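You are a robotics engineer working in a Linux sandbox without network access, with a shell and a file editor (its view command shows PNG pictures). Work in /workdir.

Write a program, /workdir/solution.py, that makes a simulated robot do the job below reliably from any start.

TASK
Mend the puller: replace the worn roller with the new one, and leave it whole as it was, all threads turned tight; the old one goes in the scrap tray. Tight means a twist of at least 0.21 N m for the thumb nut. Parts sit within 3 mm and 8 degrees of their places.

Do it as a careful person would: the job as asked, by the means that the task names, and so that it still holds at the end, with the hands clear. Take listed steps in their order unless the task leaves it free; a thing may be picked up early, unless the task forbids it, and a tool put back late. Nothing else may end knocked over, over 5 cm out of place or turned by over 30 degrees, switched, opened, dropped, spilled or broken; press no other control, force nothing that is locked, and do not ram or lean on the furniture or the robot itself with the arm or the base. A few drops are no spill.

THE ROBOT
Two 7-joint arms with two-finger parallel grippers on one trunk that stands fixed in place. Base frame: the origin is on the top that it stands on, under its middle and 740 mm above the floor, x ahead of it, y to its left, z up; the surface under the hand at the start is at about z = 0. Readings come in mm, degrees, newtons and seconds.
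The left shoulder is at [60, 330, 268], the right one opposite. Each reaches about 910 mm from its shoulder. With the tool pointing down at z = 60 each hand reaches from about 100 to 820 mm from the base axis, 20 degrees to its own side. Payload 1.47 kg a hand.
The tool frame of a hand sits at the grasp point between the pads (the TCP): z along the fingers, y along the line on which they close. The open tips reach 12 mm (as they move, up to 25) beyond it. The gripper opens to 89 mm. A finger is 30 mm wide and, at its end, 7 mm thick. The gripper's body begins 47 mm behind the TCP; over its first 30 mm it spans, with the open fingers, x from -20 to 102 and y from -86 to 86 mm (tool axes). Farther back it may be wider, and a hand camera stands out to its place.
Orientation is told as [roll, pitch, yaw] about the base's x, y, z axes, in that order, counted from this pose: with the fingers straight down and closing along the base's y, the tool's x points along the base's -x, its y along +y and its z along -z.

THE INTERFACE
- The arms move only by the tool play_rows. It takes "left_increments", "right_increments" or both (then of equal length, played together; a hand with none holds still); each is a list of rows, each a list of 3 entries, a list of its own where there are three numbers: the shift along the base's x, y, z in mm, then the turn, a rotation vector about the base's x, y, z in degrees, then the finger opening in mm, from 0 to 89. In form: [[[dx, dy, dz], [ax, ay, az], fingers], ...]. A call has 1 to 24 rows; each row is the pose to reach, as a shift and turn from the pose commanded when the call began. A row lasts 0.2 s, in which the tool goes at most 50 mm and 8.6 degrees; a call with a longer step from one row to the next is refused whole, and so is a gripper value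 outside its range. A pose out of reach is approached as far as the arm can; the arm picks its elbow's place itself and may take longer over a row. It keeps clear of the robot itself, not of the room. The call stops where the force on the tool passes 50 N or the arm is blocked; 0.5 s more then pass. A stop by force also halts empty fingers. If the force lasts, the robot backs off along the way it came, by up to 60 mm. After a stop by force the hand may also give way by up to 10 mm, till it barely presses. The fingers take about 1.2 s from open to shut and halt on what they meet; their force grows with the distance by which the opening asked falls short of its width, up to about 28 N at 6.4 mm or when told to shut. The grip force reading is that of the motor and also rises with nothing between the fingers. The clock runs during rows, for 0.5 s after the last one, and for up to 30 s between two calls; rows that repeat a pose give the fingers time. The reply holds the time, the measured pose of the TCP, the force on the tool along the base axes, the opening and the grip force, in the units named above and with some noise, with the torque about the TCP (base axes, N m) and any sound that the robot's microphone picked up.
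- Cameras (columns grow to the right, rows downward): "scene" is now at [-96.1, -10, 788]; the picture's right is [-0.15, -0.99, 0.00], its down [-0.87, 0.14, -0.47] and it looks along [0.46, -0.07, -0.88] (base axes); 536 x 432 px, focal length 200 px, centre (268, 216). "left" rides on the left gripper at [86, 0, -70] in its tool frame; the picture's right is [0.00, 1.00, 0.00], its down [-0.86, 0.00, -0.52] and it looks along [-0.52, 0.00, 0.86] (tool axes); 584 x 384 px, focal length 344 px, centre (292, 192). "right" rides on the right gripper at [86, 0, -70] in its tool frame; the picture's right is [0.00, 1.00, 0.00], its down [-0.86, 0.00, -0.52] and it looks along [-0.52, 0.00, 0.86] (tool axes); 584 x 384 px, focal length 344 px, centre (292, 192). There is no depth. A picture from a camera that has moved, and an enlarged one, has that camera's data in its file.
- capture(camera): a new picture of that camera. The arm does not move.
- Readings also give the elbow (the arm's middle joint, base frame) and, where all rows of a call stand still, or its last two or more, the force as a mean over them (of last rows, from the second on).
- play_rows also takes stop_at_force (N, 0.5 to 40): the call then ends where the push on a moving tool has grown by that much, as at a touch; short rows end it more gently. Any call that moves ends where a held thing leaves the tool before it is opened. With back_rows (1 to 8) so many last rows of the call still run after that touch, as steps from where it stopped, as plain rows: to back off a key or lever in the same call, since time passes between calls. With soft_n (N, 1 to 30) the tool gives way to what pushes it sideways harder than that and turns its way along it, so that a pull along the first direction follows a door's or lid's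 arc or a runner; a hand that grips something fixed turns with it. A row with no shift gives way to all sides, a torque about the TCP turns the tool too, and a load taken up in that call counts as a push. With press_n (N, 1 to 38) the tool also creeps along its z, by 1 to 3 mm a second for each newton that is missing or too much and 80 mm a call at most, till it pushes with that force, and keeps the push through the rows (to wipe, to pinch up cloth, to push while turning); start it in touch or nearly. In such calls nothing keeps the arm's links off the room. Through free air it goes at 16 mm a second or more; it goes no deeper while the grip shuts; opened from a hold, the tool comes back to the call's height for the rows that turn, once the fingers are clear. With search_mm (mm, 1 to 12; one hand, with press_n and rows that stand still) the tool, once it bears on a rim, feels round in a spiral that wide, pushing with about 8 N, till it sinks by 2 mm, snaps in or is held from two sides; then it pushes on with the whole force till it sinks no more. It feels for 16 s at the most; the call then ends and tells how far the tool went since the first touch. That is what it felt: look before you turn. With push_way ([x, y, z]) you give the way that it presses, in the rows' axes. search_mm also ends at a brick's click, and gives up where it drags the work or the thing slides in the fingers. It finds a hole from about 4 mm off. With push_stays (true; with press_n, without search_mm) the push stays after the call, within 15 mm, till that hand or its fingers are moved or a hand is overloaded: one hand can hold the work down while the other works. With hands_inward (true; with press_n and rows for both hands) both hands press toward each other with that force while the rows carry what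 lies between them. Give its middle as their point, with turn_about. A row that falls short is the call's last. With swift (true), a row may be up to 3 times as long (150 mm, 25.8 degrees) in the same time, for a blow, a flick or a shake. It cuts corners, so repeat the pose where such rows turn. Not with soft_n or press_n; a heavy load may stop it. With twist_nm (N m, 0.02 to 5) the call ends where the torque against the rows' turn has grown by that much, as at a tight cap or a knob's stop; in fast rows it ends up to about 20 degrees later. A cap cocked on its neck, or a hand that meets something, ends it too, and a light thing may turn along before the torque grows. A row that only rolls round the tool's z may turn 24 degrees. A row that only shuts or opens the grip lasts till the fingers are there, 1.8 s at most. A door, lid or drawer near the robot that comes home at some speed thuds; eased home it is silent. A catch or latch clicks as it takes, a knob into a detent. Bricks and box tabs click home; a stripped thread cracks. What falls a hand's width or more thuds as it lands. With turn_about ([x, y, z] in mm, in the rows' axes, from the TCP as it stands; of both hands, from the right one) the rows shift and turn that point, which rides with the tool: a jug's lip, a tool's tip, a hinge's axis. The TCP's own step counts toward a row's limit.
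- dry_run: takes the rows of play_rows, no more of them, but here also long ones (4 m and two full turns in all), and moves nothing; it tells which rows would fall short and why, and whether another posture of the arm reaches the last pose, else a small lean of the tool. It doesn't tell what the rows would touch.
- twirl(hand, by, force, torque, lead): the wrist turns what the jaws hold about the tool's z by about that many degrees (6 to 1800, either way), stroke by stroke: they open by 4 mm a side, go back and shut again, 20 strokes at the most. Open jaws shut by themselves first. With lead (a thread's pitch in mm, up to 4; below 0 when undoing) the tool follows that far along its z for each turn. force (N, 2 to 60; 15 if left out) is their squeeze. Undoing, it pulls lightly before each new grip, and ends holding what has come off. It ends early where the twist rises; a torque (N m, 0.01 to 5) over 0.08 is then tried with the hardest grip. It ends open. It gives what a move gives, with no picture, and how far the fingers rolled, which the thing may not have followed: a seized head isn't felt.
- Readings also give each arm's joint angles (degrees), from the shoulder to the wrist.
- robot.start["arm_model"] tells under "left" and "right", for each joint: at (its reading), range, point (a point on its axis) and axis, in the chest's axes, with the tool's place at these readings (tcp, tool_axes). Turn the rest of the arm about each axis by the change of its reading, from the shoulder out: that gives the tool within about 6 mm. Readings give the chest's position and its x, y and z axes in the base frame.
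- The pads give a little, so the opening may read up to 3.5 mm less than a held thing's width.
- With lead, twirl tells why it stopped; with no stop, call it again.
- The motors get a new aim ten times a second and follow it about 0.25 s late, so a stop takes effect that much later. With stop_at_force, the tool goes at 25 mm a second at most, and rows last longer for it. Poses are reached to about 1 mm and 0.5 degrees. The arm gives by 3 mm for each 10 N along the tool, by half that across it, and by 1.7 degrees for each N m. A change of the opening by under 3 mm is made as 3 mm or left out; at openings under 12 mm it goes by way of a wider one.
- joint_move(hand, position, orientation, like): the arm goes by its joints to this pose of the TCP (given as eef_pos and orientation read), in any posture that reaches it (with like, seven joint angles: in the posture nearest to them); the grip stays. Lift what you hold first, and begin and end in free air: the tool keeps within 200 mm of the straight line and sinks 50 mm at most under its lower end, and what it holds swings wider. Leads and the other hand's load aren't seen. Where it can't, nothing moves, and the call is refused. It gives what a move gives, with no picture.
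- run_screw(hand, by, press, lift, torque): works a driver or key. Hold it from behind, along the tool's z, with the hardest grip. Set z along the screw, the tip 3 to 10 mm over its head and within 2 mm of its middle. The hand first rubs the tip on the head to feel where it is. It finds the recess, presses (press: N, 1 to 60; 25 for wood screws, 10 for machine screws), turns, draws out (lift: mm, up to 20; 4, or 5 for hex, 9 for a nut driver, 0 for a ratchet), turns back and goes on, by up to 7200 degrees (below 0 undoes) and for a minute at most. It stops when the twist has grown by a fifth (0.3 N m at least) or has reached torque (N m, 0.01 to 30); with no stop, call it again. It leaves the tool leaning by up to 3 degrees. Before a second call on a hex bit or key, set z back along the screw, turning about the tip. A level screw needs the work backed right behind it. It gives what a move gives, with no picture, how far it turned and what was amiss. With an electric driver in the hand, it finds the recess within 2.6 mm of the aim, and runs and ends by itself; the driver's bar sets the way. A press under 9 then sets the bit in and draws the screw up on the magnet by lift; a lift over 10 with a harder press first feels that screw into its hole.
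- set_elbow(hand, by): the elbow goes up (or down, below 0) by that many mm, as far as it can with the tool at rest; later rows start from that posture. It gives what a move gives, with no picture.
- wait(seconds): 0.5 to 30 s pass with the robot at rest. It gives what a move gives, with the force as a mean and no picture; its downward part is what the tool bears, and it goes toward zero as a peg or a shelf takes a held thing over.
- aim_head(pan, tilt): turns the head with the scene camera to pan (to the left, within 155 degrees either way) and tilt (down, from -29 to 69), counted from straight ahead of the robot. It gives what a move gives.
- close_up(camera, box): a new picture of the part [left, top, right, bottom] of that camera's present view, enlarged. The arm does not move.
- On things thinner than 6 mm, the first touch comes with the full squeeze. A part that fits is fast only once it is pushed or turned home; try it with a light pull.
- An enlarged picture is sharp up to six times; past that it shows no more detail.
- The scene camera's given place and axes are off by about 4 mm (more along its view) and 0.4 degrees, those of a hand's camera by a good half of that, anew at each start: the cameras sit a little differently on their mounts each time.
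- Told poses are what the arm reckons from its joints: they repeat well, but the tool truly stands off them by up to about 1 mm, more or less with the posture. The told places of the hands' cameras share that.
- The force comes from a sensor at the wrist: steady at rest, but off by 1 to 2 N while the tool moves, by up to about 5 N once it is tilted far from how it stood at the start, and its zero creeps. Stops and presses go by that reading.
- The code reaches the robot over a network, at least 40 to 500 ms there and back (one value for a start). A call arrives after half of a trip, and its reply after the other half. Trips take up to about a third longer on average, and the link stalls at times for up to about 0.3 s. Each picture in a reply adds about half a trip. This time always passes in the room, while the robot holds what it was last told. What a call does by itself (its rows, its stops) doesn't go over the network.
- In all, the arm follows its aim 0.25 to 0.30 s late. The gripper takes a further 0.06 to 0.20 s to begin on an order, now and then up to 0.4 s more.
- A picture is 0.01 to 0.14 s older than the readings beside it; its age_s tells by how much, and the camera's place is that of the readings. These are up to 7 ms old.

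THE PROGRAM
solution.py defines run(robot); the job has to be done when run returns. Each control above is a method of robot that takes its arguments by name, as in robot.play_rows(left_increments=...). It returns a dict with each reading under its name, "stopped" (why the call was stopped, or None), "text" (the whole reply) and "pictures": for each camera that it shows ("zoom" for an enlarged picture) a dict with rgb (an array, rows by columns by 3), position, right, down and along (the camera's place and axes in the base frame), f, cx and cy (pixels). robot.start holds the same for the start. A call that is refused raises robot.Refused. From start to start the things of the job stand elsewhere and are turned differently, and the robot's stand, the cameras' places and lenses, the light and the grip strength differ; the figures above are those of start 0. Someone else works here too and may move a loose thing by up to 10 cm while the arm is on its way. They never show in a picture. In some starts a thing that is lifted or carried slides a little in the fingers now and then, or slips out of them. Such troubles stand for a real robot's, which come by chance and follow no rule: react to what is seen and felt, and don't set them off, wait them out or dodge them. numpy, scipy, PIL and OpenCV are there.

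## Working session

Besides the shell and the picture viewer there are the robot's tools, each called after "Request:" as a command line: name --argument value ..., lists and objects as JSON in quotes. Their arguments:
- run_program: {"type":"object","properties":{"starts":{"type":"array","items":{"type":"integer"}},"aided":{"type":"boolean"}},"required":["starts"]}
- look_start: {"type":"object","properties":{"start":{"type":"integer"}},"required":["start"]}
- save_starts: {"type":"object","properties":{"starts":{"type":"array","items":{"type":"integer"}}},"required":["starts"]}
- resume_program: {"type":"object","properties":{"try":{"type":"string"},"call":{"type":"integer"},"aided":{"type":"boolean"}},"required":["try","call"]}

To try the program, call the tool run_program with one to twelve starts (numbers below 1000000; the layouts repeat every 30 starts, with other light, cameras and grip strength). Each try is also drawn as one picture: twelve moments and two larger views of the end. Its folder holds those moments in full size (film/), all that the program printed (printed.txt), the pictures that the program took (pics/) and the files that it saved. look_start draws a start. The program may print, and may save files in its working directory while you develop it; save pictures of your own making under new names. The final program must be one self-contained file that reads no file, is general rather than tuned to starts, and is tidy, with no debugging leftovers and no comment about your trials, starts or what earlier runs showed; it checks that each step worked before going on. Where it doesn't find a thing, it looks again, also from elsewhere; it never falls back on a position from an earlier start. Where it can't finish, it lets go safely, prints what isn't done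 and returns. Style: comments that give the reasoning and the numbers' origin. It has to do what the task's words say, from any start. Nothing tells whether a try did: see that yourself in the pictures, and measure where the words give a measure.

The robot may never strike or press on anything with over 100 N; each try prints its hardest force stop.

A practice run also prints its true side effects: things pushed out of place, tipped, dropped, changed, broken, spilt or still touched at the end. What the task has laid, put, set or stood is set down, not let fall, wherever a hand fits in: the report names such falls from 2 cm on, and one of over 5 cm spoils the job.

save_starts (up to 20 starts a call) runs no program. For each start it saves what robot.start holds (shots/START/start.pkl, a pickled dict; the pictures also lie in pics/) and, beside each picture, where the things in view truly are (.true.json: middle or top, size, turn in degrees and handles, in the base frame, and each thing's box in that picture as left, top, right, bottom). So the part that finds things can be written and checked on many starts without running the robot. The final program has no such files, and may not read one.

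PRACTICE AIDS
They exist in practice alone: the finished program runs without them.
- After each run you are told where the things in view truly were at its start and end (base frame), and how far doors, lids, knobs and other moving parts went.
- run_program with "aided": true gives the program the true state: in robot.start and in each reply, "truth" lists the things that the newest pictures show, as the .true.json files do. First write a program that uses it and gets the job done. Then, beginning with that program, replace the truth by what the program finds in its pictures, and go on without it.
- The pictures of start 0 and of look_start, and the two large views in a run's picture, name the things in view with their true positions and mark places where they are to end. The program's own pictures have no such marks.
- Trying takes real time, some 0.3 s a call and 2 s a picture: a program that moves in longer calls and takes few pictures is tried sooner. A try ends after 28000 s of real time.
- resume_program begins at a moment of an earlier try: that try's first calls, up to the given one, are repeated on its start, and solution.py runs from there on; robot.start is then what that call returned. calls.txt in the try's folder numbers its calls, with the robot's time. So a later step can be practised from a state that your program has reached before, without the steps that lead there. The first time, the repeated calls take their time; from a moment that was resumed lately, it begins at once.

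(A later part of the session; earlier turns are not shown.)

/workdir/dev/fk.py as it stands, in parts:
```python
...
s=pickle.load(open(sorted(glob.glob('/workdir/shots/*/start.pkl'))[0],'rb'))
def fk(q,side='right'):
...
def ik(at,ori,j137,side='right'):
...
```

```bash
cd /workdir && cat dev/ev.py | head -30; cat dev/lg.sh; for s in 39 42 43 44; do echo "== $s"; python dev/ev.py 029_start$s | sed -e 's/ | [0-9]* no-take//g' | cut -c1-1500; done; grep -n "116 N" runs/029_start39/log.txt | head -2 | cut -c1-500
```

```text
import sys,re
# ev.py RUN [FROM TO]: the main events, one short line each
run=sys.argv[1]; a,b=(int(sys.argv[2]),int(sys.argv[3])) if sys.argv[2:] else (0,1e9); last=None; out=[]
for l in open(f'/workdir/runs/{run}/log.txt'):
    if not re.match(r' *\d+ ',l): print(l.rstrip()); continue
    n=int(l.split()[0]); t=' '.join(l.split()[2:])
    if not a<=n<=b: continue
    if t.startswith('!!'):
        k=(n,' '.join(t.split()[2:]))
        if k!=last: out.append('%d %s'%(n,t))
        last=k
    elif t.startswith('<< approach'): out.append('%d G%s'%(n,t.split('=')[-1]))
    elif t.startswith(('<< look','<< take')) and 'False' in t: out.append('%d no-%s'%(n,t.split()[1]))
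    elif t.startswith(('>> search','>> put_down','>> examine','<< pick','>> lift_off','>> lower','>> tighten')): out.append('%d %s'%(n,t.split()[1]))
    elif t.startswith(('<< examine',)): out.append('%d %s %s'%(n,t.split()[1],t.split('=')[-1]))
    elif t.startswith(('capture','close_up','aim_head')) and n>40:
        for m in re.finditer(r'([a-z]+ [a-z]+) \[([-\d., ]+)\] y([-\d.]+) t([\d.]+)',t):
            if m.group(1).split()[-1] in('nut','roller','bridge','tray','leaflet') and 'knurled' not in m.group(1): out.append('%d {%s %s y%d t%d}'%(n,m.group(1).replace('thumb ','').replace('bearing ','').replace(' roller',''),m.group(2).replace('.0','').replace(',',''),float(m.group(3)),float(m.group(4))))
    elif re.search(r'(stopped|blocked)',t) and 'play' in t and 'left the tool' not in t and 'stop_at_force' not in t and 'twist_nm' not in t: out.append('%d STOP'%n)
print(' | '.join(out))
#!/bin/bash
# lg.sh RUN FROM TO [width]
awk -v a=$2 -v b=$3 '$1>=a && $1<=b' /workdir/runs/$1/log.txt | sed -e 's/, / /g' -e 's/\.0\([] ]\)/\1/g' -e "s/'stop_at_force': 4/SF/" -e 's/the force on the tool changed[^]]*/TOUCH/' -e 's/  */ /g' | cut -c1-${4:-200}
== 39
35 lift_off | 83 put_down | 85 !! go Dropped (thumb nut) | 89 search | 97 examine | 113 examine  (NUT <453.91 288.96 16.00 y0.5 t0.0>) | 113 lift_off | 166 put_down | 168 !! go Dropped (thumb nut) | 172 search | 180 examine | 206 examine  (EDGE <23.83 -100.69 30.40 y24.3 t0.0>) | 206 lift_off | 219 put_down | 224 lift_off | 240 G (right 240 0 0) | 244 G (right 240 0 0) | 252 pick | 257 lower | 259 lower | 268 G (right 0 0 0) | 271 G (right 0 0 0) | 280 pick | 284 lower | 300 G (left 300 0 1) | 312 G (left 300 0 1) | 321 pick | 321 put_down | 337 G (right 150 0 0) | 340 G (right 150 0 0) | 349 pick | 357 lower | 398 tighten |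 416 G (left 90 -15 0) | 419 G (left 90 -15 0) | 428 pick | 428 put_down | 443 G (right 0 0 0) | 446 G (right 270 0 0) | 455 pick | 455 put_down | 463 G (right 0 0 -1) | 466 G (right 0 0 -1) | 475 pick | 475 put_down | 502 G (right 330 0 0) | 503 no-look | 503 search | 503 examine | 516 examine  (UPSIDE <173.73 58.06 16.00 y-65.7 t0.0>) | 518 G (right 330 -30 0) | 528 pick | 528 put_down | 532 !! sink Dropped (thumb nut) | 536 search | 544 examine | 557 examine  (UPSIDE <148.78 -0.78 16.00 y-0.3 t0.0>) | 559 G (right 270 -30 0) | 562 G (right 270 -30 0) | 572 pick | 572 put_down | 648 G (right 0 0 0) | 651 G (right 0 0 0) | 659 pick | 659 put_down | 668 G (right 330 0 0) | 671 G (right 330 0 0) | 680 pick | 685 lower | 726 tighten
== 42
34 lift_off | 82 put_down | 87 lift_off | 133 put_down | 138 lift_off | 144 put_down | 149 lift_off | 165 G (right 180 0 0) | 169 G (right 180 0 0) | 176 pick | 181 lower | 183 lower | 192 G (right 0 0 0) | 195 G (right 0 0 0) | 204 pick | 208 lower | 216 G (right 0 0 0) | 219 G (right 0 0 0) | 228 pick | 232 lower | 273 tighten | 282 search | 290 examine | 303 examine  (Heapbrass <329.97 33.07 119.50 y-143.2 t0.0>) | 303 !! check_seated Failure (the thumb nut is not in its seat) | 313 G (right 330 0 0) | 314 no-look | 314 search | 314 examine | 327 examine  (Heapbrass <329.36 32.27 124.50 y-155.2 t0.0>) | 329 G (right 0 0 0) | 336 pick | 336 put_down | 338 STOP | 338 !! go Failure (the right arm was stopped in row 3 (right hand): the force on the tool passed its limit at 68 N (the readings are from after the stop); the commanded pose is now the measured one) | 338 put_down | 340 !! go Dropped (thumb nut) | 352 lift_off | 406 lower | 447 tighten | 457 G (right 30 0 0) | 460 G (right 30 0 0) | 471 search | 471 examine | 484 examine  (NUT <500.65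 -172.47 16.00 y-177.0 t0.0>) | 486 G (right 150 0 0) | 494 pick | 498 lower | 539 tighten
== 43
35 lift_off | 83 put_down | 88 lift_off | 134 put_down | 139 lift_off | 145 put_down | 150 lift_off | 166 G (right 180 0 0) | 170 G (right 180 0 0) | 177 pick | 185 lower | 187 lower | 196 G (right 0 0 0) | 199 G (right 0 0 0) | 208 pick | 209 !! go Dropped (bridge) | 213 search | 221 examine | 234 examine  (BRIDGE <219.42 -18.83 10.00 y80.6 t0.0>) | 236 G (right 180 0 0) | 239 G (right 180 0 0) | 248 pick | 252 lower | 260 G (right 0 0 0) | 263 G (right 0 0 0) | 272 pick | 280 lower | 322 tighten | 333 G (right 0 0 0) | 336 G (right 0 0 0) | 344 pick | 345 !! go Dropped (thumb nut) | 349 search | 357 examine | 370 examine  (UPSIDE <441.71 -69.83 16.00 y2.5 t0.0>) | 373 G (right 270 -15 0) | 377 G (right 90 -30 0) | 387 pick | 387 put_down | 396 G (right 0 -30 0) | 399 G (right 0 -30 0) | 408 pick | 408 put_down | 416 G (right 0 0 0) | 419 G (right 60 0 0) | 428 pick | 429 !! go Dropped (thumb nut) | 433 search | 441 examine | 454 examine  (UPSIDE <456.44 87.28 16.00 y-1.5 t0.0>) | 456 G (right 330 -45 0) | 459 G (right 330 -45 0) | 470 pick | 470 put_down | 478 G (right 0 -15 0) | 479 no-look | 479 search | 479 examine | 492 examine  (NUT <438.31 -64.90 16.00 y-86.6 t0.0>) | 494 G (right 0 0 0) | 503 pick | 508 lower | 548 tighten
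== 44
35 lift_off | 83 put_down | 88 lift_off | 135 !! draw_off Failure (the thumb nut sticks) | 145 lift_off | 164 put_down | 171 lift_off | 177 put_down | 184 lift_off | 200 G (right 240 0 0) | 204 G (right 240 0 0) | 208 no-look_close | 209 search | 209 examine | 222 examine  (ROLLER <200.47 99.84 60.00 y108.4 t0.0>) | 224 G (right 180 0 0) | 232 pick | 237 lower | 271 lower | 280 G (right 0 0 0) | 283 G (right 0 0 0) | 292 pick | 296 lower | 306 G (right 0 0 0) | 309 G (right 0 0 0) | 318 pick | 323 lower | 392 tighten | 403 G (right 0 0 0) | 406 G (right 0 0 0) | 414 pick | 419 lower | 493 tighten
1375: 621 1181.8    play r 20 [-0.0, -0.0, -126.9] [0.0, 0.0, 0.0] 0 {'stop_at_force': 4.0} -> [120.5, 71.1, 45.9] [1.1, 59.9, -23.3] F [-2.1, -0.9, 1.1] M -0.2 w 28.1 j137 [-72, 124, -162] ['hardest press of base, trunk or arm so far: 49 N', 'stops so far: 2, the hardest at 116 N', 'stopped in row 3 (right hand): the force on the tool passed its limit at 116 N (the readings are from after the stop); the commanded pose is now the m']
1376: 622 1182.6    play r 1 [-0.3, -0.1, 0.0] [0.0, 0.0, 0.0] 0  -> [121.1, 70.9, 46.1] [1.2, 59.8, -23.3] F [-0.1, 0.0, -0.9] M 0.02 w 28.1 j137 [-72, 124, -162] ['hardest press of base, trunk or arm so far: 49 N', 'stops so far: 2, the hardest at 116 N']
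```

```bash
cd /workdir && dev/lg.sh 029_start39 566 650 260 | grep -v "land\|  fit" | cut -c1-260
```

```text
 566 1115.8 play r 19 [-0.1 -20 -34.6] [0 0 0] 42.4 {SF.0} -> [150.6 51.1 109.2] [0.1 -30.1 -90.6] F [0.2 0 -0.3] M 0.02 w 41.9 j137 [-41 111 -34] ['hardest press of base trunk or arm so far: 49 N' 'stops so far: 1']
 566 1115.8 << sink (right <149.90 51.07 109.09 y-90.3 t30.0> 40) = 0.11
 567 1120.2 play r 19 [-0.1 -20 -34.6] [0 0 0] 42.4 {SF.0} -> [149.8 31.1 74.7] [0.1 -30.1 -90.6] F [0.5 0 -0.3] M -0.02 w 41.9 j137 [-41 113 -34] ['hardest press of base trunk or arm so far: 49 N' 'stops so far: 1']
 567 1120.2 << sink (right <149.79 31.07 74.45 y-90.3 t30.0> 40) = 0.23
 567 1120.2 << creep (right <149.79 31.07 74.45 y-90.3 t30.0>) = 0.23
 568 1120.2 capture {'camera': 'right'} 
 568 1120.2 fit UPSIDE <149.17 -0.88 16.00 y-2.9 t0.0> q0.91 
 568 1120.2 << recognise (view (UPSIDE) <149.60 -1.52 16.00 y-0.3 t0.0> 10 fn) = (UPSIDE <149.17 -0.88 16.00 y-2.9 t0.0>)
 568 1120.2 << look_close ( right thumb nut) = True
 569 1121.2 play r 1 [-0.7 0.8 -0.1] [0 0 0.1] 42.4 -> [150 32 74.6] [0.1 -30.1 -90.6] F [0.5 -0.2 -0.3] M -0.02 w 41.9 j137 [-41 114 -34] ['hardest press of base trunk or arm so far: 49 N' 'stops so far: 1']
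 570 1124 play r 11 [-0 -5 -8.7] [0 0 0] 42.4 {SF.0} -> [149.4 26.7 65.7] [0.1 -30.1 -90.6] F [0.2 -0.3 -0.4] M 0.01 w 41.9 j137 [-41 114 -34] ['hardest press of base trunk or arm so far: 49 N' 'stops so far: 1']
 570 1124 << sink (right <149.33 26.71 65.79 y-90.3 t30.0> 40) = -0.08
 571 1128.4 play r 19 [-0.1 -20 -34.6] [0 0 0] 42.4 {SF.0} -> [149.8 7.4 31.1] [0.1 -30.1 -90.6] F [0.1 0 -0.3] M 0.02 w 41.9 j137 [-43 119 -34] ['hardest press of base trunk or arm so far: 49 N' 'stops so far: 1']
 571 1128.4 << sink (right <149.21 6.71 31.15 y-90.3 t30.0> 40) = 0.30
 571 1128.4 << creep (right <149.21 6.71 31.15 y-90.3 t30.0>) = 0.30
 572 1129.8 play r 1 [0 0 0] [0 0 0] 0 -> [149.6 7.3 30.9] [0.2 -30.1 -90.6] F [0.9 -0.2 -0.1] M -0.01 w 28.1 j137 [-43 119 -34] ['hardest press of base trunk or arm so far: 49 N' 'stops so far: 1']
 572 1129.8 << take ( thumb nut right 270 -30 0) = True
 572 1129.8 << pick ( thumb nut) = right
 572 1129.8 >> put_down ( right)
 573 1129.8 dry right every row is in reach
 574 1133.7 play r 6 [0 -0 116.4] [-0 0 0] 0 -> [149.3 6.3 148] [0.1 -29.9 -90.5] F [0.4 -0.1 -0.8] M -0.01 w 28.1 j137 [-29 102 -28] ['hardest press of base trunk or arm so far: 49 N' 'stops so far: 1']
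 575 1136.9 play r 13 [24.1 51.2 -0.2] [89.3 -13.1 -12.4] 0 -> [173.6 57.4 147.5] [-0.1 59.9 -106.3] F [0 -0.3 -0.7] M 0.01 w 28.1 j137 [18 71 -121] ['hardest press of base trunk or arm so far: 49 N' 'stops so far: 1']
 575 1136.9 >> set_down ( right <173.50 57.78 25.49 y-106.3 t60.0>)
 576 1141.1 play r 20 [-0 -0 -127] [0 0 0] 0 {SF.0} -> [173.2 58.5 57.4] [0 60 -106.2] F [-0.2 -0.1 -0.8] M -0.02 w 28.1 j137 [-7 105 -122] ['right hand out of reach approached as far as the arm can: row 3 (row 3: joint 5 at its end (1 is at the shoulder); sho
 576 1141.1 << sink (right <173.50 57.78 25.49 y-106.3 t60.0> 12 5) = 31.91
 576 1141.1 << set_down ( right <173.50 57.78 25.49 y-106.3 t60.0>) = False
 577 1141.1 dry right right hand would fall short: row 6 (row 6: the arm would meet the robot's body; short by 8 mm and 7 degrees; another posture of the arm reaches the last pose)
 578 1141.1 dry right right hand would fall short: row 6 8 9 10 11 12 13 (row 6: the arm would meet the robot's body; short by 32 mm and 7 degrees; another posture of the arm reaches the last pose)
 579 1141.1 dry right right hand would fall short: row 3 4 5 6 7 8 9 10 15 16 17 18 (row 3: the arm would meet the robot's body; short by 5 mm and 8 degrees; another posture of the arm reaches the last pose)
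 580 1141.1 dry right right hand would fall short: row 6 (row 6: the arm would meet the robot's body; short by 19 mm and 6 degrees; another posture of the arm reaches the last pose)
 581 1141.1 dry right right hand would fall short: row 6 (row 6: the arm would meet the robot's body; short by 8 mm and 7 degrees; another posture of the arm reaches the last pose)
 582 1141.1 dry right right hand would fall short: row 4 5 6 7 8 9 10 11 12 13 14 15 16 17 18 (row 4: the arm would meet the robot's body; short by 57 mm and 21 degrees; another posture of the arm reaches the last pose)
 583 1141.1 dry right right hand would fall short: row 8 9 10 11 12 13 14 15 16 17 18 (row 8: the arm would meet the robot's body; short by 19 mm and 7 degrees; another posture of the arm reaches the last pose)
 584 1141.1 dry right right hand would fall short: row 4 (row 4: the arm would meet the robot's body; short by 37 mm and 13 degrees; another posture of the arm reaches the last pose)
 585 1141.1 dry right right hand would fall short: row 5 8 9 10 11 12 13 (row 5: the arm would meet the robot's body; short by 9 mm and 3 degrees; another posture of the arm reaches the last pose)
 586 1141.1 dry right right hand would fall short: row 6 12 13 14 15 (row 6: the arm would meet the robot's body; short by 13 mm and 1 degrees; another posture of the arm reaches the last pose)
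 587 1141.1 dry right right hand would fall short: row 6 (row 6: the arm would meet the robot's body; short by 12 mm and 7 degrees; another posture of the arm reaches the last pose)
 588 1141.1 dry right right hand would fall short: row 6 (row 6: the arm would meet the robot's body; short by 17 mm and 6 degrees; another posture of the arm reaches the last pose)
 589 1141.1 dry right right hand would fall short: row 6 (row 6: the arm would meet the robot's body; short by 1 mm and 6 degrees; another posture of the arm reaches the last pose)
 590 1141.1 dry right right hand would fall short: row 6 9 10 11 12 13 (row 6: the arm would meet the robot's body; short by 26 mm and 5 degrees; another posture of the arm reaches the last pose)
 591 1141.1 dry right right hand would fall short: row 6 10 11 12 13 14 15 16 17 18 19 20 (row 6: the arm would meet the robot's body; short by 18 mm and 7 degrees; another posture of the arm reaches the last pose)
 592 1141.1 dry right right hand would fall short: row 4 (row 4: the arm would meet the robot's body; short by 7 mm and 7 degrees; another posture of the arm reaches the last pose)
 593 1141.1 dry right right hand would fall short: row 4 (row 4: the arm would meet the robot's body; short by 39 mm and 10 degrees; another posture of the arm reaches the last pose)
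 594 1141.1 dry right right hand would fall short: row 4 5 6 7 8 9 10 11 16 17 18 19 (row 4: the arm would meet the robot's body; short by 2 mm and 11 degrees; another posture of the arm reaches the last pose)
 595 1141.1 dry right right hand would fall short: row 10 (row 10: the arm would meet the robot's body; short by 23 mm and 0 degrees; another posture of the arm reaches the last pose)
 596 1141.1 dry right right hand would fall short: row 8 10 11 12 13 (row 8: the arm would meet the robot's body; short by 23 mm and 3 degrees; another posture of the arm reaches the last pose)
 597 1141.1 dry right right hand would fall short: row 6 13 14 (row 6: the arm would meet the robot's body; short by 17 mm and 2 degrees; another posture of the arm reaches the last pose)
 598 1141.1 dry right right hand would fall short: row 6 8 9 10 11 12 (row 6: the arm would meet the robot's body; short by 31 mm and 9 degrees; another posture of the arm reaches the last pose)
 599 1141.1 dry right every row is in reach
 600 1145.4 play r 5 [0 0 90.1] [-0 -0 -0] 0 -> [173.4 58.3 148.3] [-0.1 60 -106.3] F [-0.4 0 -1] M -0.03 w 28.1 j137 [16 74 -114] ['hardest press of base trunk or arm so far: 49 N' 'stops so far: 1']
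 601 1148.2 play r 11 [117.8 160.2 -0.2] [-0 -0 -6.6] 0 -> [291.5 218.5 147.3] [-0.3 59.9 -112.7] F [0 -0.1 -1] M 0 w 28.1 j137 [-41 108 -112] ['hardest press of base trunk or arm so far: 49 N' 'stops so far: 1']
 601 1148.2 >> set_down ( right <291.02 218.66 25.49 y-112.8 t60.0>)
 602 1152.4 play r 20 [-0 -0 -126.9] [0 0 0] 0 {SF.0} -> [291 219.2 68.1] [-0.1 59.7 -112.6] F [0 1 -0.6] M -0.02 w 28.1 j137 [-52 121 -125] ['hardest press of base trunk or arm so far: 49 N' 'stops so far: 1' "stopped in row 3 (right hand): TOUCH]
 603 1153.2 play r 1 [0 0.2 0] [0 0 0] 0 -> [291 219 68.4] [-0.2 59.7 -112.7] F [0.1 2.5 0.5] M -0.03 w 28.1 j137 [-52 121 -125] ['hardest press of base trunk or arm so far: 49 N' 'stops so far: 1']
 604 1154.2 play r 18 [-0 -0 -47.6] [0 0 0] 0 {SF.0} -> [291.5 218.6 68.2] [-0.1 59.6 -113] F [-0.5 0.6 -0.2] M -0.07 w 28.1 j137 [-52 121 -124] ['hardest press of base trunk or arm so far: 49 N' 'stops so far: 1' "stopped in row 1 (right hand): TOUCH]
 604 1154.2 << sink (right <291.02 218.66 25.49 y-112.8 t60.0> 12 5) = 42.71
 604 1154.2 << set_down ( right <291.02 218.66 25.49 y-112.8 t60.0>) = False
 605 1154.2 dry right right hand would fall short: row 3 4 5 6 7 8 9 10 11 12 16 17 18 19 (row 3: the arm would meet the robot's body; short by 62 mm and 7 degrees; another posture of the arm reaches the last pose)
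 606 1154.2 dry right every row is in reach
 607 1155.9 play r 4 [0 0 79.3] [0 0 0] 0 -> [292.2 218.3 147.1] [-0.5 60 -112.9] F [-0.1 -0.1 -0.9] M 0 w 28.1 j137 [-46 114 -123] ['hardest press of base trunk or arm so far: 49 N' 'stops so far: 1']
 608 1156.9 play r 2 [38.1 0.7 0.1] [0.2 -0.2 -3.4] 0 -> [329.6 219.1 147.4] [0 60.1 -115.9] F [-0.1 -0.2 -0.5] M 0.01 w 28.1 j137 [-52 115 -120] ['hardest press of base trunk or arm so far: 49 N' 'stops so far: 1']
 608 1156.9 >> set_down ( right <329.79 219.22 25.49 y-116.2 t60.0>)
 609 1160.8 play r 20 [-0 -0 -127] [0 0 0] 0 {SF.0} -> [330 219.1 71.8] [0.2 59.9 -115.9] F [-0.2 1.7 0] M -0.11 w 28.1 j137 [-56 121 -122] ['hardest press of base trunk or arm so far: 49 N' 'stops so far: 1' "stopped in row 3 (right hand): TOUCH]
 610 1161.7 play r 1 [-0 0.3 0] [0 0 0] 0 -> [330 218.9 71.7] [0.3 59.9 -115.9] F [-0.2 1.9 0.1] M -0.12 w 28.1 j137 [-56 121 -122] ['hardest press of base trunk or arm so far: 49 N' 'stops so far: 1']
 611 1162.7 play r 18 [-0 -0 -51.3] [0 0 0] 0 {SF.0} -> [330 219.6 71.2] [0.6 59.8 -115.6] F [0.7 1.8 0.6] M 0.01 w 28.1 j137 [-56 121 -122] ['hardest press of base trunk or arm so far: 49 N' 'stops so far: 1' "stopped in row 1 (right hand): TOUCH]
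 611 1162.7 << sink (right <329.79 219.22 25.49 y-116.2 t60.0> 12 5) = 45.71
 611 1162.7 << set_down ( right <329.79 219.22 25.49 y-116.2 t60.0>) = False
 612 1162.7 dry right every row is in reach
 613 1164.2 play r 4 [0 0 76.3] [0 -0 -0] 0 -> [329.4 219.3 147.3] [0.1 60.1 -116] F [-0.1 0.1 -0.7] M -0.02 w 28.1 j137 [-51 115 -120] ['hardest press of base trunk or arm so far: 49 N' 'stops so far: 1']
 614 1165.4 play r 3 [25.6 -42.2 0.1] [0.2 0.2 14.6] 0 -> [354.7 177.3 146.8] [-0.5 60.3 -102] F [-0.2 0.1 -0.7] M -0.02 w 28.1 j137 [-59 112 -125] ['hardest press of base trunk or arm so far: 49 N' 'stops so far: 1']
 614 1165.4 >> set_down ( right <355.38 177.31 25.49 y-101.5 t60.0>)
 615 1169.5 play r 20 [-0 -0 -126.8] [0 0 0] 0 {SF.0} -> [356.5 177.6 71.5] [-0.8 60 -102.2] F [1.3 1.4 0] M 0.02 w 28.1 j137 [-67 121 -128] ['hardest press of base trunk or arm so far: 49 N' 'stops so far: 1' "stopped in row 3 (right hand): TOUCH]
 616 1170.3 play r 1 [0.2 0.2 0] [0 0 0] 0 -> [356.2 177.9 71.9] [-0.5 60.2 -101.7] F [2.5 1.2 1.2] M 0.15 w 28.1 j137 [-67 121 -129] ['hardest press of base trunk or arm so far: 49 N' 'stops so far: 1']
 617 1171.3 play r 18 [-0 -0 -51] [0 0 0] 0 {SF.0} -> [356.3 177.7 71.4] [-0.6 60 -101.6] F [2.6 1.8 0.1] M 0.12 w 28.1 j137 [-67 120 -128] ['hardest press of base trunk or arm so far: 49 N' 'stops so far: 1' "stopped in row 1 (right hand): TOUCH]
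 617 1171.3 << sink (right <355.38 177.31 25.49 y-101.5 t60.0> 12 5) = 45.91
 617 1171.3 << set_down ( right <355.38 177.31 25.49 y-101.5 t60.0>) = False
 618 1171.3 dry right every row is in reach
 619 1173 play r 4 [0 0 76.1] [0 -0 -0] 0 -> [355.3 177.4 147.5] [-0.3 60.3 -101.5] F [-0.6 0.2 -0.9] M -0.07 w 28.1 j137 [-59 111 -124] ['hardest press of base trunk or arm so far: 49 N' 'stops so far: 1']
 620 1176.8 play r 16 [-234.8 -106.9 -0] [0 -0.3 77.6] 0 -> [120.6 71 147.1] [0.5 60.6 -23.6] F [-0.1 -0.2 -0.8] M 0 w 28.1 j137 [-60 109 -149] ['hardest press of base trunk or arm so far: 49 N' 'stops so far: 1']
 620 1176.8 >> set_down ( right <121.22 70.75 25.49 y-23.6 t60.0>)
 621 1181.8 play r 20 [-0 -0 -126.9] [0 0 0] 0 {SF.0} -> [120.5 71.1 45.9] [1.1 59.9 -23.3] F [-2.1 -0.9 1.1] M -0.2 w 28.1 j137 [-72 124 -162] ['hardest press of base trunk or arm so far: 49 N' 'stops so far: 2 the hardest at 116 N' 'stopped in row 3 (right h
 622 1182.6 play r 1 [-0.3 -0.1 0] [0 0 0] 0 -> [121.1 70.9 46.1] [1.2 59.8 -23.3] F [-0.1 0 -0.9] M 0.02 w 28.1 j137 [-72 124 -162] ['hardest press of base trunk or arm so far: 49 N' 'stops so far: 2 the hardest at 116 N']
 623 1183.6 play r 18 [-0 -0 -25.4] [0 0 0] 0 {SF.0} -> [121 70.8 46.2] [1.3 59.7 -23.4] F [-0.3 0.4 0.3] M 0.07 w 28.1 j137 [-72 124 -162] ['hardest press of base trunk or arm so far: 49 N' 'stops so far: 2 the hardest at 116 N' "stopped in row 1 (right hand)
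 623 1183.6 << sink (right <121.22 70.75 25.49 y-23.6 t60.0> 12 5) = 20.71
 623 1183.6 << set_down ( right <121.22 70.75 25.49 y-23.6 t60.0>) = False
 624 1183.6 dry right every row is in reach
 625 1185.7 play r 7 [-0 0 121.3] [0 0 0] 0 -> [120.4 70.4 166.8] [1.1 59.9 -23.3] F [-0.2 -0.2 -1.1] M -0.01 w 28.1 j137 [-52 102 -146] ['hardest press of base trunk or arm so far: 49 N' 'stops so far: 2 the hardest at 116 N']
 626 1188.1 play r 9 [41.2 -157.7 0.2] [-0.5 0.4 6.7] 0 -> [162.1 -87.3 167.4] [0.1 60.1 -17.5] F [-0.3 0 -1] M 0 w 28.1 j137 [-44 72 -160] ['hardest press of base trunk or arm so far: 49 N' 'stops so far: 2 the hardest at 116 N']
 627 1189 play r 1 [-0 0.1 -20] [-0 -0 -0] 0 -> [162 -86.8 147.7] [0.1 60.2 -17.5] F [-0.1 -0.4 -0.8] M -0.02 w 28.1 j137 [-48 78 -158] ['hardest press of base trunk or arm so far: 49 N' 'stops so far: 2 the hardest at 116 N']
 627 1189 >> set_down ( right <162.05 -87.05 25.49 y-17.7 t60.0>)
 628 1193.3 play r 20 [-0 -0 -127.1] [0 0 0] 0 {SF.0} -> [162.1 -86.9 63.4] [0 60.2 -17.5] F [0.2 -0.1 -0.8] M 0.03 w 28.1 j137 [-32 62 -146] ['hardest press of base trunk or arm so far: 49 N' 'stops so far: 2 the hardest at 116 N' "stopped in row 3 (right han
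 629 1194.1 play r 1 [0 -0 0] [0 0 0] 0 -> [162 -87 63.3] [0.1 60.1 -17.5] F [0.2 -0.2 -1] M 0.01 w 28.1 j137 [-32 62 -146] ['hardest press of base trunk or arm so far: 49 N' 'stops so far: 2 the hardest at 116 N']
 630 1195.1 play r 18 [-0 -0 -42.9] [0 0 0] 0 {SF.0} -> [162.4 -86.7 63.3] [0.2 60.1 -17.5] F [0.1 -0.5 -0.8] M -0.03 w 28.1 j137 [-32 62 -146] ['hardest press of base trunk or arm so far: 49 N' 'stops so far: 2 the hardest at 116 N' "stopped in row 1 (right h
 630 1195.1 << sink (right <162.05 -87.05 25.49 y-17.7 t60.0> 12 5) = 37.81
 630 1195.1 << set_down ( right <162.05 -87.05 25.49 y-17.7 t60.0>) = False
 631 1198.5 play r 14 [0 0 266.7] [0 0 0] 0 -> [161.8 -86.8 330.3] [0.3 60.1 -17.4] F [0 -0.1 -1.1] M -0.01 w 28.1 j137 [-90 129 -114] ['hardest press of base trunk or arm so far: 49 N' 'stops so far: 2 the hardest at 116 N']
 632 1198.5 dry right every row is in reach
 633 1204 play r 24 [155.5 -186.9 0] [-24.2 -11.7 -91.5] 0 -> [317.5 -273.9 329.4] [-0.1 35.9 -110.8] F [-0.5 0.3 -0.7] M -0.04 w 28.1 j137 [-150 150 -58] ['hardest press of base trunk or arm so far: 49 N' 'stops so far: 2 the hardest at 116 N']
 634 1209.4 play r 24 [-25.5 -269.6 -0] [-10.4 24.8 -91.5] 0 -> [291.4 -543.7 330] [0 11.8 156.5] F [0.2 0 -0.9] M 0.02 w 28.1 j137 [-154 141 22] ['hardest press of base trunk or arm so far: 49 N' 'stops so far: 2 the hardest at 116 N']
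 635 1212.4 play r 12 [-81.8 -200.2 0] [9 8.4 -46.3] 0 -> [209.9 -743.3 329.8] [-0.1 0.1 110] F [0 -0.2 -1.2] M 0.01 w 28.1 j137 [-154 114 34] ['hardest press of base trunk or arm so far: 49 N' 'stops so far: 2 the hardest at 116 N']
 636 1212.4 REFUSED joint_move it found no way there; nothing moved
 637 1212.4 dry right right hand would fall short: row 12 13 14 15 16 17 18 19 (row 12: the arm would meet the robot's body; short by 47 mm and 10 degrees; another posture of the arm reaches the last pose)
 638 1212.4 dry right right hand would fall short: row 11 12 13 14 15 16 17 18 19 (row 11: the arm would meet the robot's body; short by 46 mm and 11 degrees; another posture of the arm reaches the last pose)
 639 1212.4 dry right every row is in reach
 640 1218.6 play r 24 [108 260 -53.4] [-14.7 -9.9 28.2] 0 -> [318.3 -483.4 276.5] [-0.1 17.4 138.3] F [0.3 -0.4 -1.2] M 0.01 w 27.5 j137 [-149 143 56] ['hardest press of base trunk or arm so far: 49 N' 'stops so far: 2 the hardest at 116 N']
 641 1224 play r 24 [38.8 198.2 -53.4] [-8.2 -15.7 28.2] 0 -> [356.7 -285 222.9] [-0.3 35.2 166.5] F [-0.6 -0.4 -1.1] M 0.05 w 27.5 j137 [-133 155 69] ['hardest press of base trunk or arm so far: 49 N' 'stops so far: 2 the hardest at 116 N']
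 642 1229.5 play r 24 [31.3 318.5 -53.4] [0.3 -17.7 28.2] 0 -> [387.6 34.1 169.8] [0 52.6 -164.8] F [-0.4 0.1 -1.1] M 0.02 w 27.5 j137 [-94 150 125] ['hardest press of base trunk or arm so far: 49 N' 'stops so far: 2 the hardest at 116 N']
 643 1232.2 play r 10 [-68.6 176 -22.2] [2.6 -6.8 11.8] 0 -> [319 210 146.8] [-0.1 59.9 -153] F [-0.1 -0.2 -0.8] M 0.04 w 27.5 j137 [-78 149 136] ['hardest press of base trunk or arm so far: 49 N' 'stops so far: 2 the hardest at 116 N']
 643 1232.2 >> set_down ( right <319.38 209.48 25.49 y-153 t60.0>)
 644 1240.1 play r 20 [-0 -0 -126.8] [0 0 0] 0 {SF.0} -> [320.2 209.8 26.1] [0 60 -152.9] F [-0.3 -0.1 0.2] M 0 w 27.5 j137 [-81 153 157] ['hardest press of base trunk or arm so far: 49 N' 'stops so far: 2 the hardest at 116 N' "stopped in row 18 (right hand):
 644 1240.1 << sink (right <319.38 209.48 25.49 y-153 t60.0> 12 5) = 0.61
 645 1241.3 play r 1 [0 0 0] [0 0 0] 42.4 -> [320.2 209.8 26] [-0.1 60 -152.9] F [-0.4 -0.1 -0.1] M 0 w 41.9 j137 [-81 153 157] ['hardest press of base trunk or arm so far: 49 N' 'stops so far: 2 the hardest at 116 N']
 646 1242.9 play r 5 [0 0 153.9] [0 0 0] 42.4 -> [319.4 208.6 179.1] [0.1 59.8 -152.8] F [-0.2 -0.1 -0.5] M 0.02 w 41.9 j137 [-77 148 129] ['hardest press of base trunk or arm so far: 49 N' 'stops so far: 2 the hardest at 116 N']
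 646 1242.9 << set_down ( right <319.38 209.48 25.49 y-153 t60.0>) = True
 646 1242.9 >> pick ( thumb nut)
 646 1242.9 >> approach ( thumb nut ())
 647 1242.9 dry right every row is in reach
 648 1245.7 play r 9 [20.6 10.5 0] [-27.3 53.4 -0] 42.4 -> [339.8 220.2 180.1] [0 0.1 -153.1] F [0.3 -0.2 -0.3] M 0.01 w 41.9 j137 [-96 152 26] ['hardest press of base trunk or arm so far: 49 N' 'stops so far: 2 the hardest at 116 N']
 648 1245.7 << approach ( thumb nut ()) = (right 0 0 0)
 649 1245.7 capture {'camera': 'right'} 
 649 1245.7 fit NUT <341.57 219.98 16.00 y-160.2 t0.0> q0.67 
 649 1245.7 fit EDGE <341.16 221.18 30.40 y-153.2 t0.0> q0.85 
 649 1245.7 fit UPSIDE <339.54 218.59 16.00 y-146.5 t0.0> q0.59 
 649 1245.7 fit UPSIDE <341.10 228.11 16.00 y-150.9 t0.0> q0.54 
 649 1245.7 fit UPSIDE <346.74 211.75 16.00 y-154.5 t0.0> q0.42 
 649 1245.7 fit UPSIDE <311.54 99.41 16.00 y-152.5 t0.0> q0.42 
 649 1245.7 fit UPSIDE <278.27 93.77 16.00 y-146.4 t0.0> q0.38 
 649 1245.7 fit UPSIDE <217.42 234.92 16.00 y-156.8 t0.0> q0.27 
 649 1245.7 << recognise (view (NUT EDGE UPSIDE) <340.81 220.35 16.00 y-152.9 t0.0> 130 fn) = (EDGE <341.16 221.18 30.40 y-153.2 t0.0>)
 649 1245.7 << look ( right thumb nut) = True
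 649 1245.7 >> approach ( thumb nut ())
 650 1245.7 dry right every row is in reach
```

```bash
cd /workdir && grep -n "hardest press" runs/029_start39/log.txt | head -1 | cut -c1-700; grep -n "hardest press of base, trunk or arm so far: 52" runs/029_start39/log.txt | head -1 | cut -c1-700; cat dev/fk.py; sed -n 615,623p runs/029_start39/calls.txt | cut -c1-300; grep -l "hardest press" runs/0[12]*/log.txt
```

```text
1087: 498  996.3    play r 20 [-0.0, -0.0, -126.9] [0.0, 0.0, 0.0] 0 {'stop_at_force': 4.0} -> [164.5, 82.8, 31.0] [1.0, 65.0, -66.0] F [0.2, 0.1, -0.9] M 0.04 w 27.5 j137 [21, 32, -176] ['the right wrist leant on something, up to 54 N', 'hardest press of base, trunk or arm so far: 49 N', 'stops so far: 1', 'stopped in row 12 (right hand): the arm was blocked; the commanded pose is now the measured one']
1463: 664 1285.1    play r 20 [-0.0, -0.0, -127.2] [0.0, 0.0, 0.0] 0 {'stop_at_force': 4.0} -> [163.3, 85.9, 30.6] [1.1, 65.1, -84.4] F [-0.1, -0.1, -0.9] M -0.01 w 27.5 j137 [-98, 158, 4] ['the right forearm leant on something, up to 53 N', 'hardest press of base, trunk or arm so far: 52 N', 'stops so far: 3, the hardest at 116 N', 'stopped in row 14 (right hand): the arm was blocked (forearm on something outside); the commanded pose is now the measured one']
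import pickle,numpy as np,glob
from scipy.spatial.transform import Rotation as R
from scipy.optimize import least_squares
s=pickle.load(open(sorted(glob.glob('/workdir/shots/*/start.pkl'))[0],'rb'))
def fk(q,side='right'):
    m=s['arm_model'][side]; T=np.eye(4); pts=[];axs=[]
    for k in range(7):
        p=np.array(m['point'][k],float);a=np.array(m['axis'][k],float)
        pts.append(T[:3,:3]@p+T[:3,3]);axs.append(T[:3,:3]@a)
        r=R.from_rotvec(a/np.linalg.norm(a)*(q[k]-m['at'][k]),degrees=True).as_matrix(); M=np.eye(4);M[:3,:3]=r;M[:3,3]=p-r@p;T=T@M
    c=np.array(s['chest position'])
    tcp=T[:3,:3]@np.array(m['tcp'])+T[:3,3]+c
    A=T[:3,:3]@np.array(m['tool_axes']).T@np.diag([-1,1,-1])
    return tcp,A,np.array(pts)+c,np.array(axs)
def ik(at,ori,j137,side='right'):
    W=R.from_euler('xyz',ori,degrees=True); best=None
    rng=np.random.default_rng(0)
    for _ in range(30):
        def f(q):
            t,A,_,_=fk(q,side); return np.r_[t-at,(R.from_matrix(A)*W.inv()).as_rotvec(degrees=True)*3,(q[[0,2,6]]-j137)]
        r=least_squares(f,[j137[0],rng.uniform(-60,60),j137[1],rng.uniform(20,170),rng.uniform(-180,180),rng.uniform(-90,170),j137[2]])
        if best is None or r.cost<best.cost: best=r
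    return best.x,best.cost
if __name__=='__main__':
    np.set_printoptions(precision=0,suppress=True,linewidth=200)
    print({k:v for k,v in s['arm_model']['right'].items()})
    for at,ori,j in [([145.2,20.2,67],[2.8,65.5,-62.8],[-58,49,-32]),([361.1,17.8,45.5],[1.8,65.1,-91.3],[-31,42,-33]),([361.4,-35.7,43.6],[-.1,65.1,-135.8],[5,35,-35]),([366.1,59.2,51.5],[1.9,65.3,-88.2],[-25,44,-27])]:
        q,c=ik(np.array(at),ori,np.array(j)); t,A,p,a=fk(q); print(q,round(c,1)); print(p[3:], (p[4:]-t)@A, np.round(a[4:]@A*100),sep='\n')
615 1169.5 s play_rows
616 1170.3 s play_rows
617 1171.3 s play_rows
618 1171.6 s dry_run
619 1173.0 s play_rows
620 1176.8 s play_rows
621 1181.8 s play_rows
622 1182.6 s play_rows
623 1183.6 s play_rows
runs/022_start6/log.txt
runs/025_start24/log.txt
runs/029_start39/log.txt
```

View /workdir/runs/029_start39/film.png

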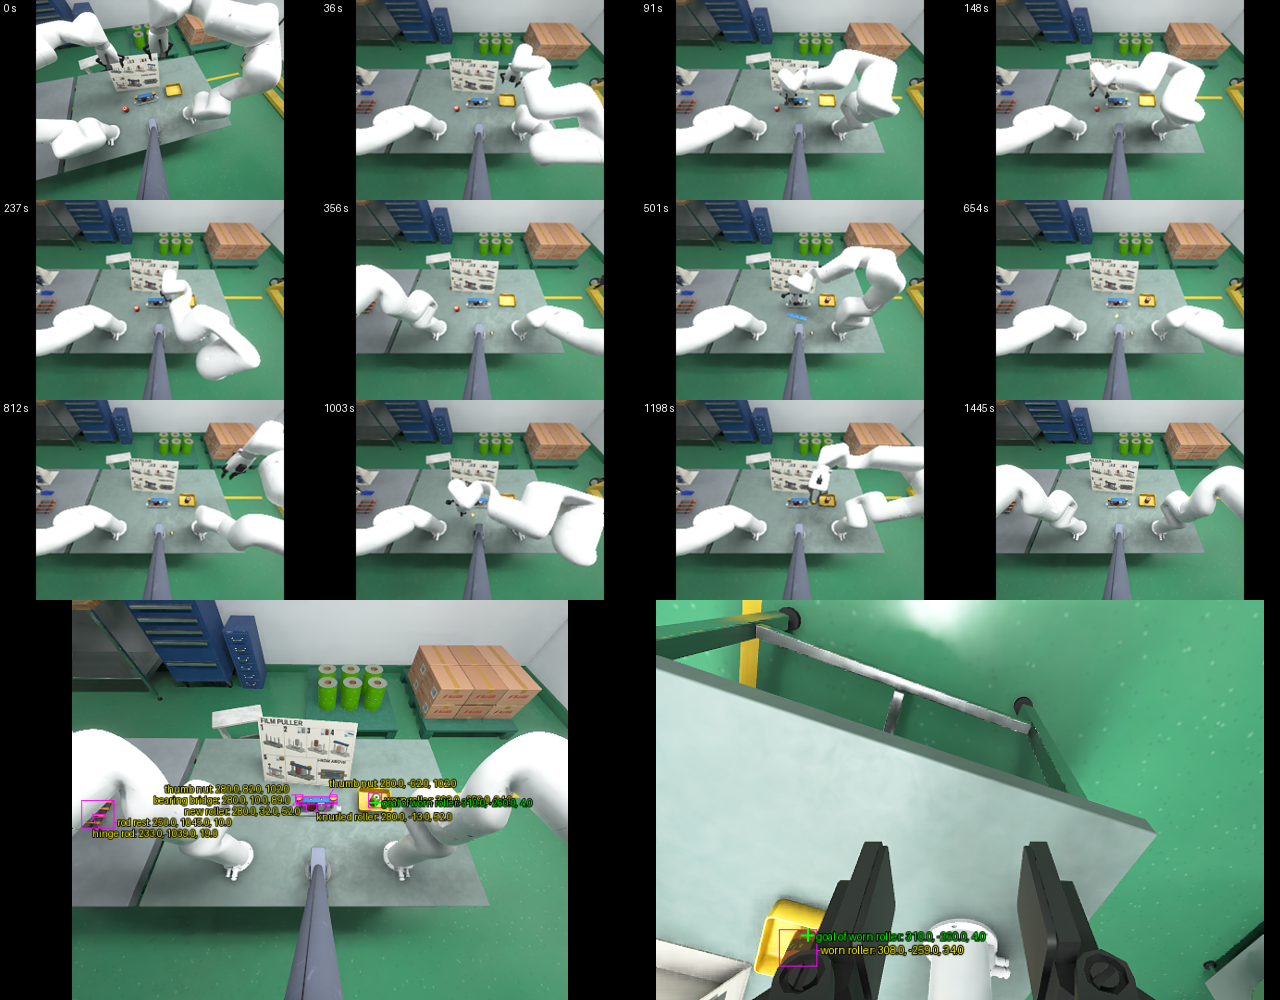

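```bash
cd /workdir && cat > /tmp/k.py <<'E'
import sys; sys.path.insert(0,'dev')
from fk import *
np.set_printoptions(precision=0,suppress=True,linewidth=200)
print({k:np.round(v,2).tolist() for k,v in s['arm_model']['right'].items()})
for name,at,ori,j in [('498 wrist',[164.5,82.8,31],[1,65,-66],[21,32,-176]),('621 116N',[120.5,71.1,45.9],[1.1,59.9,-23.3],[-72,124,-162]),('602',[291,219.2,68.1],[-.1,59.7,-112.6],[-52,121,-125]),('615',[356.5,177.6,71.5],[-.8,60,-102.2],[-67,121,-128]),('628',[162.1,-86.9,63.4],[0,60.2,-17.5],[-32,62,-146]),('664 forearm',[163.3,85.9,30.6],[1.1,65.1,-84.4],[-98,158,4])]:
    q,c=ik(np.array(at),ori,np.array(j)); t,A,p,a=fk(q); print(name,q,round(c,1)); print(p[3:].round().tolist(), ((p[4:]-t)@A).round().tolist())
E
python /tmp/k.py; dev/lg.sh 029_start39 440 502 220 | grep -v "land\|  fit\|recognise\|creep\|<< sink\|dry right right" | cut -c1-220 | tail -50
```

```text
 464 949.4 fit NUT <188.17 16.51 16.00 y-22.2 t0.0> q0.31 
 464 949.4 fit NUT <176.48 9.69 16.00 y-17.7 t0.0> q0.40 
 464 949.4 fit NUT <181.45 30.81 16.00 y-18.5 t0.0> q0.45 
 464 949.4 fit NUT <271.34 113.35 16.00 y-19.1 t0.0> q0.64 
 464 949.4 fit EDGE <179.32 20.50 30.40 y-18.1 t0.0> q0.82 
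 464 949.4 fit UPSIDE <181.34 18.01 16.00 y-13.4 t0.0> q0.60 
 464 949.4 fit UPSIDE <177.87 27.39 16.00 y-19.1 t0.0> q0.57 
 464 949.4 fit UPSIDE <303.11 68.79 16.00 y-17.3 t0.0> q0.55 
 464 949.4 fit UPSIDE <247.78 94.26 16.00 y-18.7 t0.0> q0.45 
 464 949.4 fit UPSIDE <272.29 77.04 16.00 y-18.2 t0.0> q0.52 
 464 949.4 fit UPSIDE <270.66 111.89 16.00 y-12.6 t0.0> q0.57 
 464 949.4 << look ( right thumb nut) = True
 464 949.4 >> approach ( thumb nut ())
 465 949.4 dry right every row is in reach
 466 951.9 play r 1 [-0.8 0.5 -0] [-0 -0 0.5] 28 -> [190.5 17.1 180.1] [0.1 0.1 -18.4] F [0 0.2 0] M 0 w 27.5 j137 [19 47 -109] 
 466 951.9 << approach ( thumb nut ()) = (right 0 0 -1)
 466 951.9 >> take ( thumb nut right 0 0 -1)
 467 953.1 play r 1 [0 0 0] [0 0 0] 42.4 -> [190.6 17.1 180.1] [0.1 0.1 -18.4] F [0.3 0.1 -0.2] M 0.01 w 42.8 j137 [19 47 -109] 
 468 957.3 play r 18 [-0 -0 -21.8] [0 0 0] 42.4 {SF.0} -> [191.2 16.5 157.7] [0.1 0.1 -18.4] F [0.2 0.1 -0.3] M 0.01 w 42.8 j137 [19 49 -108] 
 469 961.7 play r 19 [-0 -0 -40] [0 0 0] 42.4 {SF.0} -> [190.8 17 118] [0.1 0.1 -18.4] F [0.4 -0.1 -0.1] M 0.01 w 42.8 j137 [17 53 -105] 
 470 965.9 play r 18 [-0 -0 -40] [0 0 0] 42.4 {SF.0} -> [190.6 16.4 77.5] [0.1 0.1 -18.4] F [0.4 0.2 0] M 0.01 w 42.8 j137 [13 57 -98] 
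 471 965.9 capture {'camera': 'right'} 
 471 965.9 fit EDGE <179.41 20.40 30.40 y-18.8 t0.0> q0.95 
 471 965.9 << look_close ( right thumb nut) = True
 472 967.1 play r 1 [0.1 -0.3 0] [-0 -0 -0.6] 42.4 -> [190.8 16.6 77.9] [0.1 0.1 -18.9] F [0 -0.1 -0.2] M 0.01 w 42.8 j137 [13 57 -98] 
 473 969.7 play r 10 [-0 -0 -9.9] [0 0 0] 42.4 {SF.0} -> [190.9 16.5 68.2] [0.1 0.1 -18.9] F [0.1 0 0] M 0.01 w 42.8 j137 [12 57 -95] 
 474 974.1 play r 19 [-0 -0 -40] [0 0 0] 42.4 {SF.0} -> [190.9 16.4 28.4] [0.1 0.1 -18.9] F [0.2 -0.1 -0.1] M 0.01 w 42.8 j137 [15 51 -79] 
 475 975.5 play r 1 [0 0 0] [0 0 0] 0 -> [191 16.4 28.4] [0.1 0.1 -18.9] F [0.1 -0.1 -0.1] M 0.01 w 27.5 j137 [15 51 -79] 
 475 975.5 << take ( thumb nut right 0 0 -1) = True
 475 975.5 << pick ( thumb nut) = right
 475 975.5 >> put_down ( right)
 476 975.5 dry right every row is in reach
 477 979.6 play r 6 [0 0 118] [0 0 -0] 0 -> [189.9 16.3 146.4] [0.1 0.1 -18.9] F [0.2 0.3 -1.1] M 0.03 w 27.5 j137 [16 52 -108] 
 478 983.2 play r 15 [-16.5 24.2 -0.1] [63.4 32.4 -77.8] 0 -> [174.6 39.8 146.1] [0.2 64.8 -106.8] F [-0.2 0.3 -0.6] M -0.04 w 27.5 j137 [28 58 -141] 
 478 983.2 >> set_down ( right <174.05 40.66 24.16 y-107.1 t65.0>)
 479 984.9 play r 20 [-0 -0 -127] [0 0 0] 0 {SF.0} -> [174.4 40.4 118.3] [-0.2 64.8 -107.1] F [-0.2 0.4 -0.7] M -0.03 w 27.5 j137 [20 66 -148] ["right hand out of reach approached as far as the arm can: row 1 (row 1: the
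 479 984.9 << set_down ( right <174.05 40.66 24.16 y-107.1 t65.0>) = False
 495 984.9 dry right every row is in reach
 496 987.7 play r 2 [-0 -0 27.9] [-0 -0 0] 0 -> [174.1 40.9 146.8] [-0.2 64.8 -107] F [-0.2 0.3 -0.9] M -0.02 w 27.5 j137 [27 59 -140] 
 497 989.5 play r 6 [-6.4 40.8 -0.2] [0.2 -0.1 39.8] 0 -> [168 81.5 145.8] [0.3 64.9 -67.1] F [-0.5 0.5 -0.6] M -0.03 w 27.5 j137 [14 41 -146] 
 497 989.5 >> set_down ( right <167.88 81.36 24.16 y-67.1 t65.0>)
 498 996.3 play r 20 [-0 -0 -126.9] [0 0 0] 0 {SF.0} -> [164.5 82.8 31] [1 65 -66] F [0.2 0.1 -0.9] M 0.04 w 27.5 j137 [21 32 -176] ['the right wrist leant on something up to 54 N' 'hardest press of base trunk or arm so 
 499 997.5 play r 1 [0 0 0] [0 0 0] 42.4 -> [164.5 82.8 31] [1 65 -66] F [0 0 -0.3] M 0.02 w 41.9 j137 [21 32 -176] ['hardest press of base trunk or arm so far: 49 N' 'stops so far: 1']
 500 999.1 play r 5 [0 0 149] [0 0 0] 42.4 -> [164.3 82.1 179.4] [0.9 64.8 -66.2] F [-0.2 0 -0.2] M 0.01 w 41.9 j137 [21 35 -138] ['hardest press of base trunk or arm so far: 49 N' 'stops so far: 1']
 500 999.1 << set_down ( right <167.88 81.36 24.16 y-67.1 t65.0>) = True
 500 999.1 >> pick ( thumb nut)
 500 999.1 >> approach ( thumb nut ())
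 501 999.1 dry right every row is in reach
 502 1002.7 play r 10 [-8 18.6 0] [-65.1 -8.8 -27.1] 42.4 -> [157.1 101.2 180.2] [0.1 -0.1 -97.2] F [0.5 0 -0.2] M 0.02 w 41.9 j137 [-13 83 -30] ['hardest press of base trunk or arm so far: 49 N' 'stops so far: 1']
 502 1002.7 << approach ( thumb nut ()) = (right 330 0 0)Traceback (most recent call last):
  File "/tmp/k.py", line 4, in <module>
    print({k:np.round(v,2).tolist() for k,v in s['arm_model']['right'].items()})
             ~~~~~~~~^^^^^
    return _wrapfunc(a, 'round', decimals=decimals, out=out)
    return _wrapit(obj, method, *args, **kwds)
    result = getattr(arr, method)(*args, **kwds)
numpy._core._exceptions._UFuncOutputCastingError: Cannot cast ufunc 'multiply' output from dtype('float64') to dtype('bool') with casting rule 'same_kind'
```

```bash
cd /workdir && sed -i "s/^print({k:np.round.*/print(s['arm_model']['right'])/" /tmp/k.py && python /tmp/k.py
```

```text
{'at': [64.43, -29.01, -24.96, 116.68, -11.93, 90.1, -137.78], 'range': [[-175.0, 175.0], [-116.0, 118.0], [-175.0, 175.0], [-3.0, 181.0], [-175.0, 175.0], [-95.0, 178.0], [-175.0, 175.0]], 'point': [[60.0, -330.0, 0.0], [60.0, -330.0, 0.0], [-1.3, -458.2, 256.3], [36.6, -430.2, 279.4], [300.7, -211.5, 355.3], [300.7, -211.5, 355.3], [356.9, -160.7, 258.2]], 'axis': [[0.0, 0.0, 1.0], [-0.9021, 0.4316, 0.0], [-0.2093, -0.4375, 0.8745], [-0.6585, 0.7242, 0.2047], [0.7399, 0.6727, 0.0002], [-0.6727, 0.7399, -0.002], [0.0002, -0.0026, -1.0]], 'slides': [False, False, False, False, False, False, False], 'tcp': [357.0, -161.0, 108.4], 'tool_axes': [[-1.0, -0.001, -0.0002], [-0.001, 1.0, -0.0026], [0.0002, -0.0026, -1.0]]}
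498 wrist [  21.   24.   32.  149.  114.   49. -176.] 0.1
[[198.0, -248.0, 519.0], [233.0, -96.0, 204.0], [233.0, -96.0, 204.0], [217.0, -42.0, 94.0]] [[-76.0, -6.0, 247.0], [-76.0, -6.0, 247.0], [-0.0, -0.0, 150.0]]
621 116N [ -72.  -39.  124.  133.   85.   94. -162.] 0.0
[[38.0, -118.0, 476.0], [272.0, -25.0, 232.0], [272.0, -25.0, 232.0], [238.0, 17.0, 121.0]] [[-72.0, -24.0, 247.0], [-72.0, -24.0, 247.0], [-0.0, -0.0, 150.0]]
602 [ -52.  -48.  121.  125.  162.   35. -125.] 0.0
[[-50.0, -116.0, 444.0], [160.0, 66.0, 230.0], [160.0, 66.0, 230.0], [241.0, 100.0, 144.0]] [[-44.0, -62.0, 247.0], [-44.0, -62.0, 247.0], [-0.0, -0.0, 150.0]]
615 [ -67.  -44.  121.  129. -217.   55. -128.] 0.1
[[15.0, -107.0, 461.0], [261.0, 3.0, 236.0], [261.0, 3.0, 236.0], [331.0, 50.0, 146.0]] [[-47.0, -60.0, 247.0], [-47.0, -60.0, 247.0], [-0.0, -0.0, 150.0]]
628 [ -32.   28.   62.  148.   23.   62. -146.] 0.1
[[219.0, -375.0, 516.0], [323.0, -183.0, 241.0], [323.0, -183.0, 241.0], [286.0, -126.0, 138.0]] [[-63.0, -43.0, 247.0], [-63.0, -43.0, 247.0], [-0.0, -0.0, 150.0]]
664 forearm [-98. -56. 158. 151. -30. -95.   4.] 0.1
[[115.0, -66.0, 394.0], [189.0, -169.0, 66.0], [189.0, -169.0, 66.0], [174.0, -50.0, 94.0]] [[76.0, 5.0, 247.0], [76.0, 5.0, 247.0], [-0.0, -0.0, 150.0]]
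```

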